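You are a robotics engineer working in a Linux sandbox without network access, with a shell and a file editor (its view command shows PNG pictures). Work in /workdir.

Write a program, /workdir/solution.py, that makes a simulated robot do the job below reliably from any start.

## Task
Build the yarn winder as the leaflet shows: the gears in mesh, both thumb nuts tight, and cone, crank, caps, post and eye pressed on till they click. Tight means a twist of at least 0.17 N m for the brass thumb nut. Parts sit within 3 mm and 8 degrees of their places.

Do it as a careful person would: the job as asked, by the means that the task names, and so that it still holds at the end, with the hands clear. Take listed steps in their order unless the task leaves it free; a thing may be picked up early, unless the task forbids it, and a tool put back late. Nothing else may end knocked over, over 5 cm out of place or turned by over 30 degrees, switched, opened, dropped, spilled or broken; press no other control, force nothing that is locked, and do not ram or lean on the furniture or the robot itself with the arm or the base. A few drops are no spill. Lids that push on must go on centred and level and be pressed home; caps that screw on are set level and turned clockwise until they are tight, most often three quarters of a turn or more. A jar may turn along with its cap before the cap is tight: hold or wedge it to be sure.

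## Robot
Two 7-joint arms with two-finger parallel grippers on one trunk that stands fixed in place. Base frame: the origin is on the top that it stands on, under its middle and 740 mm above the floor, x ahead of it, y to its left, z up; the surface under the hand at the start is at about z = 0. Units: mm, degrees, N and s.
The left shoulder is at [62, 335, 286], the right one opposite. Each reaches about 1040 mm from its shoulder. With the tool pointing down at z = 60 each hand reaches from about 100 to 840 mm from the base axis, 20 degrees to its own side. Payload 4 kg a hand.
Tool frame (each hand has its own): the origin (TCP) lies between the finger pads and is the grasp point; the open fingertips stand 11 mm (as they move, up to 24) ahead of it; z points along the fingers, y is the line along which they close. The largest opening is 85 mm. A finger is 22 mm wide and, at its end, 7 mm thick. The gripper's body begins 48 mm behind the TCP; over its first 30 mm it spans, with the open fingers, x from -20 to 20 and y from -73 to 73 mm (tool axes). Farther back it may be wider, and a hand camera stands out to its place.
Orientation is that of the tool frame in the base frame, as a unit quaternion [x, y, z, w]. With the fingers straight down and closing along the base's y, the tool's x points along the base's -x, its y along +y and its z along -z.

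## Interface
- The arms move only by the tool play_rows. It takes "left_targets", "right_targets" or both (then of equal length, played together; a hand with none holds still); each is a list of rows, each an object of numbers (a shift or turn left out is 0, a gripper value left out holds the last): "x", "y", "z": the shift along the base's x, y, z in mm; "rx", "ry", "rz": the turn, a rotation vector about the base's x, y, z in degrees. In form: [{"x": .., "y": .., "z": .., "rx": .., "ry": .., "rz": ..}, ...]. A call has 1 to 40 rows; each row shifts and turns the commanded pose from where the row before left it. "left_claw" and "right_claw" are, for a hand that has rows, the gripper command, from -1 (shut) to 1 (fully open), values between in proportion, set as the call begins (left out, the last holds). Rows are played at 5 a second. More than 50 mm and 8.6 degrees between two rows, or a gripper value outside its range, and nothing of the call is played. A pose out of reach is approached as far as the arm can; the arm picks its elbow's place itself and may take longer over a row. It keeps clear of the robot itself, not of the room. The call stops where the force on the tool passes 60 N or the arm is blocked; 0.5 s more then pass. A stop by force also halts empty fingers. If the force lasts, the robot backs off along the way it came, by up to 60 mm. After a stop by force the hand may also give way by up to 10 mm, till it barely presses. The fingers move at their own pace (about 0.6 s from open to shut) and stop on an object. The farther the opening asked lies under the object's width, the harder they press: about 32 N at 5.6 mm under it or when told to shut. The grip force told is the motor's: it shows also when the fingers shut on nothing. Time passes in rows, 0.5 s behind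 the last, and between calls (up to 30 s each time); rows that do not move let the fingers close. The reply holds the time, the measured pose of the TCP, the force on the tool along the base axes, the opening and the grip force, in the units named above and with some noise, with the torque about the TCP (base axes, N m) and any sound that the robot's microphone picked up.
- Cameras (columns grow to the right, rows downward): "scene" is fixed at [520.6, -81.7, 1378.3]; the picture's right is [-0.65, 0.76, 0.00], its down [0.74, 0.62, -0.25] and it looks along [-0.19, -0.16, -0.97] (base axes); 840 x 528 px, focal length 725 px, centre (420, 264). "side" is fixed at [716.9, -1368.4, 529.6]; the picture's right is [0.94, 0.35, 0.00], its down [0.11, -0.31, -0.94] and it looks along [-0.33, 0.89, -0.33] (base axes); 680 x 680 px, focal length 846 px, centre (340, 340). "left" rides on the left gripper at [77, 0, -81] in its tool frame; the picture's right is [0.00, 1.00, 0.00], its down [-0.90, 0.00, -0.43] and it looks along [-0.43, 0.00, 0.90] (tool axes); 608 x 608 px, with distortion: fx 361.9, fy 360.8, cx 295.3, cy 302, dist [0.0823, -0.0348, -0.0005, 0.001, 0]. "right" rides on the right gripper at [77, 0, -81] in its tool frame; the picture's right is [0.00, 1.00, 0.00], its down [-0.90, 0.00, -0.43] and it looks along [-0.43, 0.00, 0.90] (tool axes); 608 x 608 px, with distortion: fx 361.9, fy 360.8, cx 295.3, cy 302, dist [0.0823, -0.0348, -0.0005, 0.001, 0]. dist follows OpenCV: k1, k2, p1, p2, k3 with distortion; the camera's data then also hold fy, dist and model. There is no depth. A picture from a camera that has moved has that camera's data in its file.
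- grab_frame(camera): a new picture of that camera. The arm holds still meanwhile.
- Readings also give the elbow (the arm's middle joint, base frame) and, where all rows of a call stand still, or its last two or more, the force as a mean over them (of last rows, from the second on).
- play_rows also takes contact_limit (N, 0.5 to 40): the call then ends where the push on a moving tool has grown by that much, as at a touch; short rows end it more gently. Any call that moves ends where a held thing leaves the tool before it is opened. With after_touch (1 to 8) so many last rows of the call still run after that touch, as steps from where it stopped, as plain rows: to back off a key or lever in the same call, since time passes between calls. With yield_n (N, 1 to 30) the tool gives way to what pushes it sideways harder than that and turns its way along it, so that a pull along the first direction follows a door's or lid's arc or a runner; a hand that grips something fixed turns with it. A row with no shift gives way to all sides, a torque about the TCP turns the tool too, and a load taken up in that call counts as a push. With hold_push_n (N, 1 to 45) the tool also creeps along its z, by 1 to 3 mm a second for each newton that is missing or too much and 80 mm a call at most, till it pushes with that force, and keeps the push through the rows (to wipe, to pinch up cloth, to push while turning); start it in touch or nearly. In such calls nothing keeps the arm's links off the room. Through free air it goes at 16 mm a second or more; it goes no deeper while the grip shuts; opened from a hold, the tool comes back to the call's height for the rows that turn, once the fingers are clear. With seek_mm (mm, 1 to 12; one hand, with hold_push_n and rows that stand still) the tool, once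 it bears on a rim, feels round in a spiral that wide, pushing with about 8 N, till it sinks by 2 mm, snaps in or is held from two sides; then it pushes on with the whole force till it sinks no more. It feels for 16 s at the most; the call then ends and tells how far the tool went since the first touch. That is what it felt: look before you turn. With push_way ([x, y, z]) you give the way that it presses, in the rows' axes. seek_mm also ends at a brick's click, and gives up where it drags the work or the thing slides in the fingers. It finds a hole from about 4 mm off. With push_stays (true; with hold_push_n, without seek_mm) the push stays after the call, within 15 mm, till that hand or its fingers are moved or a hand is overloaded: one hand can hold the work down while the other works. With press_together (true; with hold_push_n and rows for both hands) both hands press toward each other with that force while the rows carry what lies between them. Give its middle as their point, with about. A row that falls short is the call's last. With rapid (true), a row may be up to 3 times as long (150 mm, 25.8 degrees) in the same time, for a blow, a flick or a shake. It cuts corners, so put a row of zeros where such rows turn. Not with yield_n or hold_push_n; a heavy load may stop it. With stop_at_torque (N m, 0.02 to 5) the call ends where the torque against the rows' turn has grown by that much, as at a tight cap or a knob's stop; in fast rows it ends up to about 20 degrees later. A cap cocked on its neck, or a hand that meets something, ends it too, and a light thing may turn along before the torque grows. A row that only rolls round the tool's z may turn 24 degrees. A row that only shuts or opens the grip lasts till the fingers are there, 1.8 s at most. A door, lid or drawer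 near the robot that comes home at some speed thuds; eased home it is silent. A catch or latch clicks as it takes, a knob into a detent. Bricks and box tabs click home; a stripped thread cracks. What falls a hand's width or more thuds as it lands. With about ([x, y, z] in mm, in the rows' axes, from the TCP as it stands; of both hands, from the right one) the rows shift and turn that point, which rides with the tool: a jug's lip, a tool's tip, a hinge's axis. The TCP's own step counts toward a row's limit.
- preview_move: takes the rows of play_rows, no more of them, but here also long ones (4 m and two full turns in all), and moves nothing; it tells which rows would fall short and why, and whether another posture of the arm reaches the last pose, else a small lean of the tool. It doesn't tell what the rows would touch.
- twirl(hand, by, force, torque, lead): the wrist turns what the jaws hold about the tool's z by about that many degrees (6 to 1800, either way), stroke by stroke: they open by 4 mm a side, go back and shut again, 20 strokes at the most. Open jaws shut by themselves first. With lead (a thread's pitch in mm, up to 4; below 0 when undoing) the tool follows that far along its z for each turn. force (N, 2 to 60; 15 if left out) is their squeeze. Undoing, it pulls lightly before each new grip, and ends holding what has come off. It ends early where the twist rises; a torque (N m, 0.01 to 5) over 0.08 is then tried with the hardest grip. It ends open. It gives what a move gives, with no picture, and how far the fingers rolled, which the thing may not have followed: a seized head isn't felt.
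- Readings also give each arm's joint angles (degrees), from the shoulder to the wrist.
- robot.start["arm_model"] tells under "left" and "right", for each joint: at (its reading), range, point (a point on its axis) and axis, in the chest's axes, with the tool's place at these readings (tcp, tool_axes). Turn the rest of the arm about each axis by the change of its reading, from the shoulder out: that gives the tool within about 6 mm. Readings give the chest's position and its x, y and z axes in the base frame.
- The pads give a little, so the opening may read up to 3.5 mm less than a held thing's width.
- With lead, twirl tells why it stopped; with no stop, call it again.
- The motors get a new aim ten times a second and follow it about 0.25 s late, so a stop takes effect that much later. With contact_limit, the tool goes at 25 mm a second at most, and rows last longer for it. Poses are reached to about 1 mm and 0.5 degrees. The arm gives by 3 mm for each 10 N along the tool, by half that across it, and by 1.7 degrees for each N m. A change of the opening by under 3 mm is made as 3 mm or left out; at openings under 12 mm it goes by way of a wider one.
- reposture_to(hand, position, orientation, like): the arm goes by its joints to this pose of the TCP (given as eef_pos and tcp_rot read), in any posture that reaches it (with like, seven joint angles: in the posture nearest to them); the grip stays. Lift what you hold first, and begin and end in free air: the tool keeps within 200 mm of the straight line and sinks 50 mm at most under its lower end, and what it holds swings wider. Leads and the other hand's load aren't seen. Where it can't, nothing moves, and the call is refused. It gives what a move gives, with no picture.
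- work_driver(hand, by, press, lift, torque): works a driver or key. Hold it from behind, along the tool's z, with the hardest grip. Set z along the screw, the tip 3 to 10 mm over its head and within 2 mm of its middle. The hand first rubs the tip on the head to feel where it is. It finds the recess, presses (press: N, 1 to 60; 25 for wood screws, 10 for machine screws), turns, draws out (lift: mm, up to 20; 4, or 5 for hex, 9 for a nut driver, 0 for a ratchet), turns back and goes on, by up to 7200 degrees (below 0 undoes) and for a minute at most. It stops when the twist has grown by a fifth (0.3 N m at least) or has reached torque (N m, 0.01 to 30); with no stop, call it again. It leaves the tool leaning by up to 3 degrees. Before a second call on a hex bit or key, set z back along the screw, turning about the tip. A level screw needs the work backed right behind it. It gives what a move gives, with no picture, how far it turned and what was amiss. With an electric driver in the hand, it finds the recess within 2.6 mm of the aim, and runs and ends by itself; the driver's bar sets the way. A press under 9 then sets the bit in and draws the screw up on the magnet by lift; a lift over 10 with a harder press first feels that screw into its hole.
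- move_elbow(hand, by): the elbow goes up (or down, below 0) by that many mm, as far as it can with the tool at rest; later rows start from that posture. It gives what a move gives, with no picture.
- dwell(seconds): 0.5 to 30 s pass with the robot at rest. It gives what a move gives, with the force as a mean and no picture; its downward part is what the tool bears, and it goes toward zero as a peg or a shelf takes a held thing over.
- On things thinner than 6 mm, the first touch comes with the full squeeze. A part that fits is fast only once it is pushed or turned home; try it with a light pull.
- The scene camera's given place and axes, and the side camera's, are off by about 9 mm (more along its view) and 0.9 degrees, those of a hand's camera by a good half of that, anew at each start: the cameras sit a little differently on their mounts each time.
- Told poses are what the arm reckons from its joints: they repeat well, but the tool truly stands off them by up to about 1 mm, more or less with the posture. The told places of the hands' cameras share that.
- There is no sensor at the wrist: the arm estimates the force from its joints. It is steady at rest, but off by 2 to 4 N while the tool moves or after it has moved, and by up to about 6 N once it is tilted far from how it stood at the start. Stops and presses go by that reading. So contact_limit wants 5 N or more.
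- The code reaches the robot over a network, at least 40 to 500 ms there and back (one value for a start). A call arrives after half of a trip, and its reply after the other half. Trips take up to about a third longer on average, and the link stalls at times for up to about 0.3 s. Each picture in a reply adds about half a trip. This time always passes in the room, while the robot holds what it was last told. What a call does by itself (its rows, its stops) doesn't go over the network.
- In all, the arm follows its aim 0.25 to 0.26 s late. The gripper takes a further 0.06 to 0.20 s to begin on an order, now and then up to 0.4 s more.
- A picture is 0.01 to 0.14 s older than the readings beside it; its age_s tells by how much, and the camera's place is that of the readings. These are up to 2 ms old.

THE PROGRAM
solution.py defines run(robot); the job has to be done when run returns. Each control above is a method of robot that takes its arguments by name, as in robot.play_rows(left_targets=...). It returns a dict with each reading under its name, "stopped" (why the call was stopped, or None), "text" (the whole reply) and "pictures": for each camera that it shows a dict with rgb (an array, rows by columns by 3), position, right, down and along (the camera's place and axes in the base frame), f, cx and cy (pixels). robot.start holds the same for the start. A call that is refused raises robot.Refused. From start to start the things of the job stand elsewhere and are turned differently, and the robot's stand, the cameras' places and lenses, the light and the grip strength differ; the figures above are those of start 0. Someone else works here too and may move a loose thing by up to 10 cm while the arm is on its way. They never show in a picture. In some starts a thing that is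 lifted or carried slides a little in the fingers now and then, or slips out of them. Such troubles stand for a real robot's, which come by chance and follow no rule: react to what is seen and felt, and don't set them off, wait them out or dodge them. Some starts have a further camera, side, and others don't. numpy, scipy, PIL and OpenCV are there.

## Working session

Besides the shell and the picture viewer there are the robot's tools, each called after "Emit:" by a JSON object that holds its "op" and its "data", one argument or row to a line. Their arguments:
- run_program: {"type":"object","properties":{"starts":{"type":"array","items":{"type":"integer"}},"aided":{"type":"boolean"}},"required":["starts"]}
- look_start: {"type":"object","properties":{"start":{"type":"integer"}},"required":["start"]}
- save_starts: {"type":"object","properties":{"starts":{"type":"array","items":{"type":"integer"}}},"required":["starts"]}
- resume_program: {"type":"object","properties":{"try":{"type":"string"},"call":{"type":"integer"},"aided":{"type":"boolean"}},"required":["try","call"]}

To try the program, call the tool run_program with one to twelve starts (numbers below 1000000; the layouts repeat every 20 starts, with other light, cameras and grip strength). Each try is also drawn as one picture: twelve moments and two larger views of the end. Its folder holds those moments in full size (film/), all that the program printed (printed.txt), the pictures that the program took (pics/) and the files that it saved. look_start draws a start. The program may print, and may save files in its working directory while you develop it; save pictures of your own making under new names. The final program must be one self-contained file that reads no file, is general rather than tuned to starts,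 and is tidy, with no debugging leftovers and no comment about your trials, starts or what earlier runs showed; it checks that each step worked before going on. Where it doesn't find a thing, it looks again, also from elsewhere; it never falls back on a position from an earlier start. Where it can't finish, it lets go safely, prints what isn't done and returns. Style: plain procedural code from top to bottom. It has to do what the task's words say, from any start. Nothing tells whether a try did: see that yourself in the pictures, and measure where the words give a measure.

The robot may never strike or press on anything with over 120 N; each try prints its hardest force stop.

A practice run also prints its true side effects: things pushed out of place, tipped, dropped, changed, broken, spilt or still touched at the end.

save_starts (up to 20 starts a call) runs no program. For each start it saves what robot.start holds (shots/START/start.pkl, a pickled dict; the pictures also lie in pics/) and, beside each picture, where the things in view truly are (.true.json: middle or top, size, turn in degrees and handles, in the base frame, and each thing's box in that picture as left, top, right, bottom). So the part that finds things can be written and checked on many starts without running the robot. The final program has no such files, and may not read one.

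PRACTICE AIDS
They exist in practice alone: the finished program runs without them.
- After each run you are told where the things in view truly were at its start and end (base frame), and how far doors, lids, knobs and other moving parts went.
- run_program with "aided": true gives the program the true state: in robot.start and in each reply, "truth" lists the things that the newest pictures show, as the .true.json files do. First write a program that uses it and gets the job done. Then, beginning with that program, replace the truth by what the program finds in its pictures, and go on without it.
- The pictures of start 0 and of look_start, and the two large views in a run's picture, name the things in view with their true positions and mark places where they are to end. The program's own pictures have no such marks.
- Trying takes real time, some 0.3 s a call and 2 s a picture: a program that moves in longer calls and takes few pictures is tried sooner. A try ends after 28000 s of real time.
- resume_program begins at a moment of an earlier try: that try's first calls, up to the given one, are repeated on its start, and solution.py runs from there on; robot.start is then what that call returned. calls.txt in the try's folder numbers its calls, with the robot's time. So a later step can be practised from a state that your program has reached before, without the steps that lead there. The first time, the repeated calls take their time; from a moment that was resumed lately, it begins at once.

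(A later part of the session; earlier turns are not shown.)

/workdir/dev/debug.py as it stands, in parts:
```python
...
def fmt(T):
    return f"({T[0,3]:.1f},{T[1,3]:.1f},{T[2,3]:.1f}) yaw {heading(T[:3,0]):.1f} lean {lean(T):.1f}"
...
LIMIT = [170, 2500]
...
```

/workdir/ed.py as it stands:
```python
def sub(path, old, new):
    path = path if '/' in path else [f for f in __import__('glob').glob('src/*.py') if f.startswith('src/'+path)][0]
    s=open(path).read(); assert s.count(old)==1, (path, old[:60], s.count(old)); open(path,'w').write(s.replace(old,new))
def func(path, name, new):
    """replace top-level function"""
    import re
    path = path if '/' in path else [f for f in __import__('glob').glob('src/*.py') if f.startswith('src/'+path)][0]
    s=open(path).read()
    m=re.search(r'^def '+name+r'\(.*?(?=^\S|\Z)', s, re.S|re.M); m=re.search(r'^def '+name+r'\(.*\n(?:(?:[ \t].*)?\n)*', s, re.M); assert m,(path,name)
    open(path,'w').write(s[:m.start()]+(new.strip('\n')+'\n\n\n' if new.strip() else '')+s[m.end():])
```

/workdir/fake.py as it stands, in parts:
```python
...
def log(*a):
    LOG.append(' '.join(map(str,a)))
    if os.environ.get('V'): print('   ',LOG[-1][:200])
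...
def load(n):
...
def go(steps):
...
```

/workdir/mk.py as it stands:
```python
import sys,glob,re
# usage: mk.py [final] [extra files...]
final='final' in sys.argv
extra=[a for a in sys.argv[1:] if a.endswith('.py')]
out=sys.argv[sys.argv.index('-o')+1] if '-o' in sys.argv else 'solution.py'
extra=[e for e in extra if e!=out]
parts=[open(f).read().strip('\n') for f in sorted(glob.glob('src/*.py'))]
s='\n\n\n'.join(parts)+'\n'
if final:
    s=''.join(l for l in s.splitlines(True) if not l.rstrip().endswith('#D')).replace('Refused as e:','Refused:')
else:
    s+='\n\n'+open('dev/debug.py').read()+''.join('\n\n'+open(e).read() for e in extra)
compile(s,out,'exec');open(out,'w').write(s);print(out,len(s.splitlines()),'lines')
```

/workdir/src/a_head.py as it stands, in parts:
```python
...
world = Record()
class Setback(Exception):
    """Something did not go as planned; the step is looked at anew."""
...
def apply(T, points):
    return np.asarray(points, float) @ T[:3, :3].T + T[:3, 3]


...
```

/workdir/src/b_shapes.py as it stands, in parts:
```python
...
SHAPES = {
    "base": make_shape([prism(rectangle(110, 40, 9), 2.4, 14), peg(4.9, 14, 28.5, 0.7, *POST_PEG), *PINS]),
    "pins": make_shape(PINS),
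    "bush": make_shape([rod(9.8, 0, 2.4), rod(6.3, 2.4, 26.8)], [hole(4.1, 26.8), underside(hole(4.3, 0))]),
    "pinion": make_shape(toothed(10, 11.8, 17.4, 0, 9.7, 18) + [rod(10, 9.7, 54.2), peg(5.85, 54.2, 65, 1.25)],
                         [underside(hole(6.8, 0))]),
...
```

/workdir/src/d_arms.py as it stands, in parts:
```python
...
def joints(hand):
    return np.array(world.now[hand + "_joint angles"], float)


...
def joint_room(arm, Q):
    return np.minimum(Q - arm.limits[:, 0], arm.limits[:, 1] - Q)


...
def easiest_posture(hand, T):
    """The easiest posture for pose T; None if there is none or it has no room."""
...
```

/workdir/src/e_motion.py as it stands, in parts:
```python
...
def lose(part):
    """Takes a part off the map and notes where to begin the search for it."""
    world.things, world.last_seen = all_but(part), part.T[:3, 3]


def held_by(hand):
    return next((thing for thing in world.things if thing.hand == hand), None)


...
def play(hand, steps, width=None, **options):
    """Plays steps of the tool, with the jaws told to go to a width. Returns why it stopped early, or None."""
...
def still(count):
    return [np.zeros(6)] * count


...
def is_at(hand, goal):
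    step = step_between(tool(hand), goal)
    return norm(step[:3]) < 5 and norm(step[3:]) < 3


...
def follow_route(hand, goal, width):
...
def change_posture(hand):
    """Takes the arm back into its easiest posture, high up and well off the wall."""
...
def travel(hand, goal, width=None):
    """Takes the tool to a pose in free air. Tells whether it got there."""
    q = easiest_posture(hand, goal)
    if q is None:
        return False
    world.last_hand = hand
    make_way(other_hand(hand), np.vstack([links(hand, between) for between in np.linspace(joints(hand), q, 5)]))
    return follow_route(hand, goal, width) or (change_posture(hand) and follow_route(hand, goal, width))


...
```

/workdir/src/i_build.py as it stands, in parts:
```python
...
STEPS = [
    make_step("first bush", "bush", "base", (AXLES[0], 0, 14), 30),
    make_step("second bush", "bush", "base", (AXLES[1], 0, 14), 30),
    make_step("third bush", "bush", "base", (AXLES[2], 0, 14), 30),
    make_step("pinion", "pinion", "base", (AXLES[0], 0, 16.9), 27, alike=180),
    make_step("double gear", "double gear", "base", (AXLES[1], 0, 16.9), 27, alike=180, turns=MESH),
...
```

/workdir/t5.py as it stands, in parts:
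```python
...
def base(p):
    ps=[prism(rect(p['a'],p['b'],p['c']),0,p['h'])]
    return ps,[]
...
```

```bash
cd /workdir && cat > /tmp/f8.py <<'E'
import sys
exec(open("fake.py").read().split("if __name__")[0])
_t=travel
def travel(hand,goal,width=None):
    r=_t(hand,goal,width); q=easiest_posture(hand,goal)
    if q is not None and np.abs(q-joints(hand)).max()>35: print('ARRIVED',hand,r,joints(hand).round(),'easiest',q.round(),fmt(goal),file=sys.__stdout__)
    return r
for n in sys.argv[1].split(','):
    load(int(n)); print(n,go(STEPS[:13]))
E
OMP_NUM_THREADS=1 python3 /tmp/f8.py 8 | head -24 | cut -c1-200
```

```text
ARRIVED right True [ 30.  50. -55.  99.  48.  58.  92.] easiest [ 61.  36.  -2. 100.   1.  43. 131.] (274.2,81.5,87.4) yaw -165.0 lean 180.0
ARRIVED right True [   9.   42.  -67.  127.   55.   49. -157.] easiest [  52.   23.   -2.  128.    2.   29. -101.] (243.1,-73.1,89.7) yaw -45.1 lean 180.0
ARRIVED right True [ 31.  48. -58. 110.  34.  55. -75.] easiest [ 66.  33.  -2. 111. -11.  48. -30.] (145.5,11.2,84.9) yaw 30.0 lean 165.0
ARRIVED right True [ 31.  51. -55. 109.  36.  49. -92.] easiest [ 64.  37.  -2. 110. -17.  43. -42.] (156.6,40.3,61.9) yaw 10.0 lean 165.0
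ARRIVED right True [  36.   46.  -61.  115.   52.   53. -116.] easiest [ 74.  29.  -2. 117.   2.  35. -67.] (152.1,39.5,87.5) yaw 10.0 lean 180.0
ARRIVED right True [  -6.   42.  -67.  127.   55.   49. -157.] easiest [  38.   23.   -2.  129.    2.   29. -102.] (300.3,-130.4,89.7) yaw -60.1 lean 180.0
ARRIVED right True [ -31.   41.  -69.  122.   49.   53. -103.] easiest [ 13.  21.  -3. 123.   2.  36. -53.] (382.7,-240.4,114.3) yaw -36.1 lean 180.0
ARRIVED right True [   6.   40.  -71.  125.   49.   52. -153.] easiest [  52.   19.   -3.  126.    2.   35. -101.] (243.1,-73.1,116.4) yaw -45.1 lean 180.0
ARRIVED right True [ 64.  52. -53.  87.  45.  64.  91.] easiest [ 91.  40.  -2.  89.   1.  51. 125.] (39.2,185.0,103.3) yaw -142.1 lean 180.0
ARRIVED right True [  -0.   41.  -69.  126.   52.   51. -163.] easiest [  45.   20.   -3.  128.    2.   32. -109.] (270.7,-100.7,104.4) yaw -60.1 lean 180.0
ARRIVED right True [-62.  36. -78. 136.  51.  48. -90.] easiest [-10.  13.  -4. 138.   2.  29. -32.] (304.6,-357.8,113.3) yaw -36.5 lean 180.0
ARRIVED right True [  -9.   39.  -71.  125.   50.   52. -168.] easiest [  37.   19.   -3.  127.    2.   34. -116.] (300.3,-130.4,116.4) yaw -75.1 lean 180.0
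ARRIVED right True [  25.   27.  -46.  124.   30.   41. -136.] easiest [  58.   19.   -3.  125.    2.   36. -106.] (221.3,-51.1,117.7) yaw -45.1 lean 180.0
ARRIVED right True [  -3.   27.  -46.  124.   30.   40. -109.] easiest [ 30.  19.  -3. 126.   2.  35. -79.] (330.0,-160.2,117.7) yaw -45.1 lean 180.0
ARRIVED right True [  10.   26.  -47.  126.   30.   40. -123.] easiest [ 44.  19.  -3. 127.   2.  34. -93.] (275.6,-105.6,115.8) yaw -45.1 lean 180.0
ARRIVED right True [ 27.  28. -44. 125.  32.  39.  78.] easiest [ 58.  21.  -3. 126.   2.  33. 109.] (221.3,-51.1,106.3) yaw 170.9 lean 180.0
ARRIVED right True [-36.  33. -38. 121.  34.  37. -85.] easiest [-10.  27.  -2. 122.   2.  31. -54.] (410.4,-379.6,82.0) yaw -60.0 lean 180.0
ARRIVED right True [ -1.  28. -44. 125.  32.  38. -74.] easiest [ 30.  21.  -3. 126.   2.  33. -43.] (330.0,-160.2,106.3) yaw -9.1 lean 180.0
ARRIVED right True [-74. -30. 141. 136.  53.  42.  34.] easiest [138.  25.  -2. 135.  30.  31.  56.] (-77.5,-113.4,75.4) yaw -135.5 lean 164.0
ARRIVED right True [162. -59. 132.  83.  37.  72. -13.] easiest [ 8. 50. -1. 82. -1. 64. 15.] (521.9,-244.1,52.7) yaw 24.5 lean 164.0
ARRIVED right True [140. -72. 138.  69.  -0.  79. 124.] easiest [-29.  67. -22.  68. -19.  81. 135.] (545.8,-304.6,60.4) yaw 112.9 lean 129.3
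ARRIVED right True [157. -68. 136.  66.   7.  88. -52.] easiest [ -3.  61.  -1.  65. -25.  92. -30.] (513.6,-215.6,90.9) yaw -40.0 lean 135.0
ARRIVED right True [158. -46. 121. 101.  45.  60. -93.] easiest [ 14.  33.  -2.  99.   1.  48. -56.] (505.2,-208.6,121.1) yaw -40.0 lean 180.0
ARRIVED right True [ 173.  -33.   96.  122.   39.   60. -173.] easiest [  51.   11.   -4.  121.    1.   48. -131.] (243.1,-73.1,177.5) yaw -75.1 lean 180.0Traceback (most recent call last):
  File "/tmp/f8.py", line 9, in <module>
    load(int(n)); print(n,go(STEPS[:13]))
                          ~~^^^^^^^^^^^^
  File "<string>", line 87, in go
  File "<string>", line 2242, in build
  File "<string>", line 2191, in put_in
  File "<string>", line 2110, in put_on
  File "<string>", line 2061, in line_up
  File "<string>", line 1833, in reach
  File "/tmp/f8.py", line 6, in travel
    if q is not None and np.abs(q-joints(hand)).max()>35: print('ARRIVED',hand,r,joints(hand).round(),'easiest',q.round(),fmt(goal),file=sys.__stdout__)
                                                          ~~~~~^^^^^^^^^^^^^^^^^^^^^^^^^^^^^^^^^^^^^^^^^^^^^^^^^^^^^^^^^^^^^^^^^^^^^^^^^^^^^^^^^^^^^^^^^
BrokenPipeError: [Errno 32] Broken pipe
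```

```bash
cd /workdir && cat > /tmp/e10.py <<'E'
from ed import *
sub('e_','''    return follow_route(hand, goal, width) or (change_posture(hand) and follow_route(hand, goal, width))
''','''    if follow_route(hand, goal, width):
        room, best_room = joint_room(world.arms[hand], np.array([joints(hand), q])).min(axis=1)
        if np.abs(joints(hand) - q).max() > 45: log("   posture", hand, joints(hand).round(), q.round())  #D
        if room > min(best_room - 8, 6):
            return True
    return change_posture(hand) and follow_route(hand, goal, width) or is_at(hand, goal)
''')
E
python3 /tmp/e10.py; python3 mk.py; OMP_NUM_THREADS=1 timeout 560 python3 -u fake.py 8; cat rs.py; ls dev; cat sm.py
```

```text
solution.py 2317 lines
8 OK cpu 138 t 474 prev-short 9 repost 2 detours {'bush': 1, 'spacer': 1, 'cone': 2, 'crank': 1, 'eye': 1} 
# usage: rs.py statefile firststep [laststep]  -> solution.py that resumes there
import sys,base64,zlib,subprocess
data=base64.b64encode(zlib.compress(open(sys.argv[1],'rb').read())).decode()
last=sys.argv[3] if len(sys.argv)>3 else 'eye'
open('dev/state.py','w').write(f'''STATE="{data}"
def _run(robot):
    import base64, zlib
    vars(world).update(_pickle.loads(zlib.decompress(base64.b64decode(STATE))))
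    world.robot, world.now, world.shots, world.postures = robot, robot.start, [], {{}}
    world.calls = vars(world).get('count', 0)
    if 'first_views' not in vars(world): world.first_views = {{h: photograph(h) for h in HANDS}}; world.last_seen = None
    names = [s.name for s in STEPS]
    try:
        for step in STEPS[names.index({sys.argv[2]!r}):names.index({last!r}) + 1]: build(step)
    except DeadEnd as e: log('DEAD END', e)
    clear_hands()
''')
subprocess.run(['python3','mk.py','dev/state.py'])
debug.py
drops.py
exp1.py
exp2.py
exp3.py
exp4.py
kin0.py
shapes_dev.py
state.py
survey.py
vis0.py
x0.py
xlib.py
import sys,glob,re
# short summary of runs: anomalies only
for d in sorted(glob.glob('runs/'+sys.argv[1]+'*')):
    try: L=open(d+'/log.txt').read().split('\n')
    except Exception: print(d,'no log'); continue
    pr=open(d+'/printed.txt').read().strip().split('\n')
    print('==',d[5:],L[-2][:60],'|',' / '.join(pr[-3:])[-260:])
    step='setup'; ns=0; out=[]
    for l in L:
        m=re.match(r'\[(\d+)s c(\d+) p(\d+)\] (.*)',l)
        if not m: continue
        t=m[4].strip(); show=None
        if t.startswith('search'): ns+=1; continue
        if ns and not t.startswith(('found','preview','reposture','stopped')): out.append(f'  {step}: {ns} search views'); ns=0
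        if t.startswith('STEP'): step=re.sub(r' \d+ call.*','',t[5:]); continue
        f=lambda pat:float(re.search(pat,t)[1])
        if t.startswith(('SETBACK','DEAD','gone','refused','find winder','stopped','reposture','nudge')) or 'USED' in t: show=t
        elif t.startswith('detour'): show=re.sub(r'\.\d','',t)
        elif t.startswith('SOUND') and 'snap' not in t: show=t
        elif t.startswith('look') and f(r'score (\S+)')<0.33: show=t
        elif t.startswith('check') and (f(r'\] (\S+) ')<0.28 or abs(float(t.split('[')[1].split()[2]))>1.8): show=t
        elif t.startswith('winder') and float(t.split()[-1])<0.42: show=t
        elif t.startswith('twist') and step!='platter': show=t
        elif t.startswith('pressed') and step not in('crank',): show=t
        elif t.startswith('in hand') and f(r'\] (\S+) ')<0.3: show=t
        if show: out.append(f'  {step} p{m[3]}: '+re.sub(r'\s+',' ',re.sub(r'; the commanded pose.*','',show))[:int(sys.argv[2]) if len(sys.argv)>2 else 130])
    print('\n'.join(out[:45]))
```

```bash
cd /workdir && cat > dev/chaos.py <<'E'
LIMIT[:] = [300, 4000]
RNG = np.random.default_rng()
DROPS = {}
_play_route = play_route
def play_route(hand, steps, width):
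    part = held_by(hand)
    if not part or len(steps) < 5 or RNG.random() > (0.33 if not DROPS.get(part.kind) else 0.05): return _play_route(hand, steps, width)
    DROPS[part.kind] = 1
    k = int(RNG.uniform(0.1, 0.95) * len(steps))
    _play_route(hand, steps[:k], None)
    part.hand = None
    log("DROP", part.kind, k, len(steps), fmt(inv(world.base.T) @ part.T))
    play(hand, (steps[k:] + still(3))[:3], min(part.width + 25, 85))
    lose(part)
    raise Setback("dropped")
_examine = examine
def examine(suspect):
    _examine(suspect)
    t = [e for v in world.shots[-3:] for e in v.truth or [] if norm(e["centre"] - suspect.point) < 30 and suspect.kind.split()[-1] in e["name"]]
    if suspect.certainty: log("   truth", t[:1] and (t[0]["name"], t[0]["tilt"], np.array(t[0]["centre"]) - apply(suspect.T, SHAPES[suspect.kind].middle)), "at", apply(inv(world.base.T) @ suspect.T, SHAPES[suspect.kind].middle))
E
python3 mk.py dev/chaos.py; sed -i "s/('SETBACK','DEAD',/('SETBACK','DEAD','DROP','examined','truth','posture',/; s/out\[:45\]/out[:int(sys.argv[3]) if len(sys.argv)>3 else 60]/" sm.py
```

```text
solution.py 2339 lines
```

Emit:
{"op": "run_program", "data": {
  "starts": [44,49,51,53],
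  "aided": true
}}

```text
start 44: the program did not end by itself; ended at 5015 s after 1910 calls; force stops 0; side effects: none; picture: runs/028_start44/film.png
truly, at the start (base frame, mm): brass bush middle [459.0, -26.0, 14.0], turned 157.0 degrees; brass bush middle [284.0, -284.0, 14.0], turned -152.0 degrees; brass bush middle [284.0, -454.0, 14.0], turned -90.0 degrees; blue pinion middle [261.0, 107.0, 33.0], turned -87.0 degrees; white double gear middle [501.0, 144.0, 19.0], turned 116.0 degrees; green drive gear middle [183.0, -531.0, 33.0], turned -36.0 degrees; black spacer middle [219.0, -137.0, 16.0], turned 8.0 degrees; black spacer middle [292.0, -140.0, 16.0], turned 111.0 degrees; grey bridge plate middle [480.0, -213.0, 16.0], turned -90.0 degrees; white crank grip middle [447.0, -544.0, 12.0], turned 48.0 degrees; blue platter middle [275.0, 9.0, 14.0], turned -49.0 degrees; brass thumb nut middle [156.0, -414.0, 7.0], turned -24.0 degrees; brass thumb nut middle [386.0, -488.0, 7.0], turned 44.0 degrees; purple crank middle [389.0, -372.0, 12.0], turned 93.0 degrees; black end cap middle [454.0, -348.0, 7.0], turned 5.0 degrees; white yarn cone middle [130.0, 7.0, 17.0], turned -89.0 degrees
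truly, at the end (base frame, mm): brass bush middle [368.0, -261.0, 28.0], turned 5.0 degrees; brass bush middle [363.0, -219.0, 28.0], turned -117.0 degrees; brass bush middle [360.0, -180.0, 28.0], turned 84.0 degrees; blue pinion middle [360.0, -181.0, 50.0], turned -57.0 degrees; white double gear middle [363.0, -219.0, 36.0], turned -171.0 degrees; green drive gear middle [368.0, -261.0, 50.0], turned 48.0 degrees; black spacer middle [372.0, -303.0, 30.0], turned -165.0 degrees; black spacer middle [357.0, -150.0, 30.0], turned 33.0 degrees; grey bridge plate middle [364.0, -226.0, 50.0], turned -85.0 degrees; white crank grip middle [447.0, -544.0, 12.0], turned 48.0 degrees; blue platter middle [360.0, -180.0, 86.0], turned -57.0 degrees; brass thumb nut middle [372.0, -303.0, 61.0], turned 88.0 degrees; brass thumb nut middle [357.0, -149.0, 61.0], turned -4.0 degrees; purple crank middle [389.0, -372.0, 12.0], turned 93.0 degrees; black end cap middle [454.0, -348.0, 7.0], turned 5.0 degrees; white yarn cone middle [360.0, -180.0, 122.0], turned -104.0 degrees
first bush: dropped
pinion: dropped
pinion: a part is not where it was
first spacer: dropped
first spacer: the first spacer would not go on
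first spacer: the first spacer would not go on
first spacer: the first spacer would not go on
first spacer: the first spacer would not go on
first spacer: the first spacer would not go on
first spacer: the first spacer would not go on
first spacer: the first spacer would not go on
first spacer: the spacer slipped out of the fingers
first spacer: a part is not where it was
first spacer: the first spacer would not go on
first spacer: the first spacer would not go on
first spacer: dropped
second spacer: a part is not where it was
second spacer: the grip on the spacer failed
second spacer: the grip on the spacer failed
second spacer: a part is not where it was
second spacer: dropped
first nut: dropped
first nut: dropped
platter: dropped
cone: the cone slipped out of the fingers
Traceback (most recent call last):
  File "solution.py", line 2313, in run
    try: _run(robot)
         ~~~~^^^^^^^
  File "solution.py", line 2269, in run
    build(steps[0])
    ~~~~~^^^^^^^^^^
  File "solution.py", line 2247, in build
    return screw_in(fetch(step), step) if step.fit == "thread" else put_in(fetch(step), step)
                                                                    ~~~~~~^^^^^^^^^^^^^^^^^^^
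  File "solution.py", line 2200, in put_in
    height = height_as_seen(part, step, seat, hand)
  File "solution.py", line 2167, in height_as_seen
    view = photograph(hand)
  File "solution.py", line 254, in photograph
    note_shot(view, reply)  #D
    ~~~~~~~~~^^^^^^^^^^^^^
  File "solution.py", line 2304, in note_shot
    if len(world.shots) > LIMIT[0] or world.calls > LIMIT[1]: raise KeyboardInterrupt('dev budget')
                                                              ^^^^^^^^^^^^^^^^^^^^^^^^^^^^^^^^^^^^^
KeyboardInterrupt: dev budget

start 49: the program ran to its end; ended at 992 s after 339 calls; force stops 0; side effects: none; picture: runs/028_start49/film.png
truly, at the start (base frame, mm): brass bush middle [111.0, -130.0, 14.0], turned -151.0 degrees; brass bush middle [308.0, -283.0, 14.0], turned -174.0 degrees; brass bush middle [287.0, -359.0, 14.0], turned -106.0 degrees; blue pinion middle [207.0, -294.0, 33.0], turned -26.0 degrees; white double gear middle [264.0, 181.0, 19.0], turned 180.0 degrees; green drive gear middle [209.0, -374.0, 33.0], turned 135.0 degrees; black spacer middle [349.0, -251.0, 16.0], turned 109.0 degrees; black spacer middle [335.0, -333.0, 16.0], turned 152.0 degrees; grey bridge plate middle [379.0, -115.0, 16.0], turned -94.0 degrees; white crank grip middle [146.0, -221.0, 12.0], turned -33.0 degrees; blue platter middle [249.0, 68.0, 14.0], turned -111.0 degrees; brass thumb nut middle [122.0, -174.0, 7.0], turned 174.0 degrees; brass thumb nut middle [198.0, -180.0, 7.0], turned 20.0 degrees; purple crank middle [243.0, -540.0, 12.0], turned -133.0 degrees; black end cap middle [398.0, -340.0, 7.0], turned 87.0 degrees; white yarn cone middle [106.0, 140.0, 17.0], turned 132.0 degrees
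truly, at the end (base frame, mm): brass bush middle [269.0, -73.0, 28.0], turned -147.0 degrees; brass bush middle [269.0, -153.0, 28.0], turned -58.0 degrees; brass bush middle [269.0, -111.0, 28.0], turned 179.0 degrees; blue pinion middle [269.0, -73.0, 50.0], turned -91.0 degrees; white double gear middle [269.0, -111.0, 36.0], turned 89.0 degrees; green drive gear middle [268.0, -153.0, 50.0], turned 90.0 degrees; black spacer middle [269.0, -41.0, 30.0], turned -56.0 degrees; black spacer middle [269.0, -196.0, 30.0], turned -1.0 degrees; grey bridge plate middle [332.0, -112.0, 4.0], turned -93.0 degrees; white crank grip middle [146.0, -221.0, 12.0], turned -33.0 degrees; blue platter middle [249.0, 68.0, 14.0], turned -111.0 degrees; brass thumb nut middle [122.0, -174.0, 7.0], turned 174.0 degrees; brass thumb nut middle [198.0, -180.0, 7.0], turned 20.0 degrees; purple crank middle [243.0, -540.0, 12.0], turned -133.0 degrees; black end cap middle [398.0, -340.0, 7.0], turned 87.0 degrees; white yarn cone middle [106.0, 140.0, 17.0], turned 132.0 degrees
first bush: dropped
double gear: dropped
second spacer: dropped
bridge: dropped
bridge: no hand can get at the bridge
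bridge: no hand can get at the bridge
bridge: no hand can get at the bridge
bridge: no hand can get at the bridge
bridge: no hand can get at the bridge
bridge: no hand can get at the bridge
bridge: no hand can get at the bridge
bridge: no hand can get at the bridge
bridge: no hand can get at the bridge
bridge: no hand can get at the bridge
bridge: no hand can get at the bridge
bridge: no hand can get at the bridge
bridge: no hand can get at the bridge
bridge: no hand can get at the bridge
bridge: no hand can get at the bridge
Stopped: the bridge could not be built in. Not done: bridge, first nut, second nut, platter, cone, green cap, crank, grip, end cap, post, eye

start 51: the program ran to its end; ended at 855 s after 367 calls; force stops 0; side effects: none; picture: runs/028_start51/film.png
truly, at the start (base frame, mm): brass bush middle [630.0, -366.0, 14.0], turned 85.0 degrees; brass bush middle [468.0, -508.0, 14.0], turned -3.0 degrees; brass bush middle [774.0, -364.0, 14.0], turned -110.0 degrees; blue pinion middle [259.0, -329.0, 33.0], turned 50.0 degrees; white double gear middle [210.0, -374.0, 19.0], turned -136.0 degrees; green drive gear middle [711.0, -656.0, 33.0], turned 175.0 degrees; black spacer middle [454.0, -113.0, 16.0], turned 128.0 degrees; black spacer middle [449.0, -181.0, 16.0], turned -157.0 degrees; grey bridge plate middle [563.0, -241.0, 16.0], turned -47.0 degrees; white crank grip middle [373.0, -183.0, 12.0], turned -72.0 degrees; blue platter middle [158.0, -108.0, 14.0], turned -12.0 degrees; brass thumb nut middle [657.0, -460.0, 7.0], turned -46.0 degrees; brass thumb nut middle [630.0, -543.0, 7.0], turned 32.0 degrees; purple crank middle [734.0, -550.0, 12.0], turned -68.0 degrees; black end cap middle [694.0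, -394.0, 7.0], turned 105.0 degrees; white yarn cone middle [283.0, -16.0, 17.0], turned -65.0 degrees
truly, at the end (base frame, mm): brass bush middle [455.0, -285.0, 28.0], turned -94.0 degrees; brass bush middle [482.0, -313.0, 28.0], turned 11.0 degrees; brass bush middle [512.0, -342.0, 28.0], turned 104.0 degrees; blue pinion middle [455.0, -285.0, 50.0], turned 135.0 degrees; white double gear middle [482.0, -313.0, 36.0], turned -44.0 degrees; green drive gear middle [512.0, -342.0, 50.0], turned -45.0 degrees; black spacer middle [433.0, -263.0, 30.0], turned -65.0 degrees; black spacer middle [542.0, -372.0, 30.0], turned 68.0 degrees; grey bridge plate middle [537.0, -274.0, 4.0], turned -47.0 degrees; white crank grip middle [373.0, -183.0, 12.0], turned -72.0 degrees; blue platter middle [158.0, -108.0, 14.0], turned -12.0 degrees; brass thumb nut middle [657.0, -460.0, 7.0], turned -46.0 degrees; brass thumb nut middle [630.0, -543.0, 7.0], turned 32.0 degrees; purple crank middle [734.0, -550.0, 12.0], turned -68.0 degrees; black end cap middle [694.0, -394.0, 7.0], turned 105.0 degrees; white yarn cone middle [283.0, -16.0, 17.0], turned -65.0 degrees
third bush: dropped
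pinion: dropped
double gear: the right arm found no way
drive gear: dropped
bridge: dropped
bridge: no hand can get at the bridge
bridge: no hand can get at the bridge
bridge: no hand can get at the bridge
bridge: no hand can get at the bridge
bridge: no hand can get at the bridge
bridge: no hand can get at the bridge
bridge: no hand can get at the bridge
bridge: no hand can get at the bridge
bridge: no hand can get at the bridge
bridge: no hand can get at the bridge
bridge: no hand can get at the bridge
bridge: no hand can get at the bridge
bridge: no hand can get at the bridge
bridge: no hand can get at the bridge
bridge: no hand can get at the bridge
Stopped: the bridge could not be built in. Not done: bridge, first nut, second nut, platter, cone, green cap, crank, grip, end cap, post, eye

start 53: the program ran to its end; ended at 1872 s after 829 calls; force stops 0; side effects: none; picture: runs/028_start53/film.png
truly, at the start (base frame, mm): brass bush middle [164.0, -124.0, 14.0], turned 145.0 degrees; brass bush middle [214.0, 18.0, 14.0], turned 89.0 degrees; brass bush middle [423.0, -15.0, 14.0], turned -128.0 degrees; blue pinion middle [205.0, 89.0, 33.0], turned 43.0 degrees; white double gear middle [335.0, -37.0, 19.0], turned -62.0 degrees; green drive gear middle [488.0, -525.0, 33.0], turned 34.0 degrees; black spacer middle [490.0, -378.0, 16.0], turned -158.0 degrees; black spacer middle [319.0, -373.0, 16.0], turned 91.0 degrees; grey bridge plate middle [480.0, -213.0, 16.0], turned -90.0 degrees; white crank grip middle [310.0, -575.0, 12.0], turned -15.0 degrees; blue platter middle [266.0, -147.0, 14.0], turned 41.0 degrees; brass thumb nut middle [323.0, -448.0, 7.0], turned 112.0 degrees; brass thumb nut middle [289.0, -303.0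, 7.0], turned -114.0 degrees; purple crank middle [399.0, -360.0, 12.0], turned -89.0 degrees; black end cap middle [487.0, -607.0, 7.0], turned 12.0 degrees; white yarn cone middle [536.0, 154.0, 17.0], turned 170.0 degrees
truly, at the end (base frame, mm): brass bush middle [369.0, -252.0, 28.0], turned 82.0 degrees; brass bush middle [369.0, -210.0, 28.0], turned -34.0 degrees; brass bush middle [369.0, -171.0, 28.0], turned -129.0 degrees; blue pinion middle [369.0, -171.0, 50.0], turned -94.0 degrees; white double gear middle [369.0, -210.0, 36.0], turned -89.0 degrees; green drive gear middle [369.0, -253.0, 50.0], turned 90.0 degrees; black spacer middle [369.0, -140.0, 30.0], turned 22.0 degrees; black spacer middle [369.0, -293.0, 30.0], turned -179.0 degrees; grey bridge plate middle [369.0, -217.0, 50.0], turned -90.0 degrees; white crank grip middle [369.0, -288.0, 96.0], turned 3.0 degrees; blue platter middle [369.0, -171.0, 86.0], turned -4.0 degrees; brass thumb nut middle [369.0, -140.0, 61.0], turned -123.0 degrees; brass thumb nut middle [369.0, -294.0, 61.0], turned -163.0 degrees; purple crank middle [369.0, -269.0, 94.0], turned -90.0 degrees; black end cap middle [369.0, -289.0, 115.0], turned -140.0 degrees; white yarn cone middle [369.0, -171.0, 122.0], turned -105.0 degrees
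second bush: dropped
pinion: dropped
pinion: dropped
double gear: dropped
double gear: a part is not where it was
cone: dropped
cone: dropped
grip: dropped
post: dropped
eye: dropped
The yarn winder is built.
```

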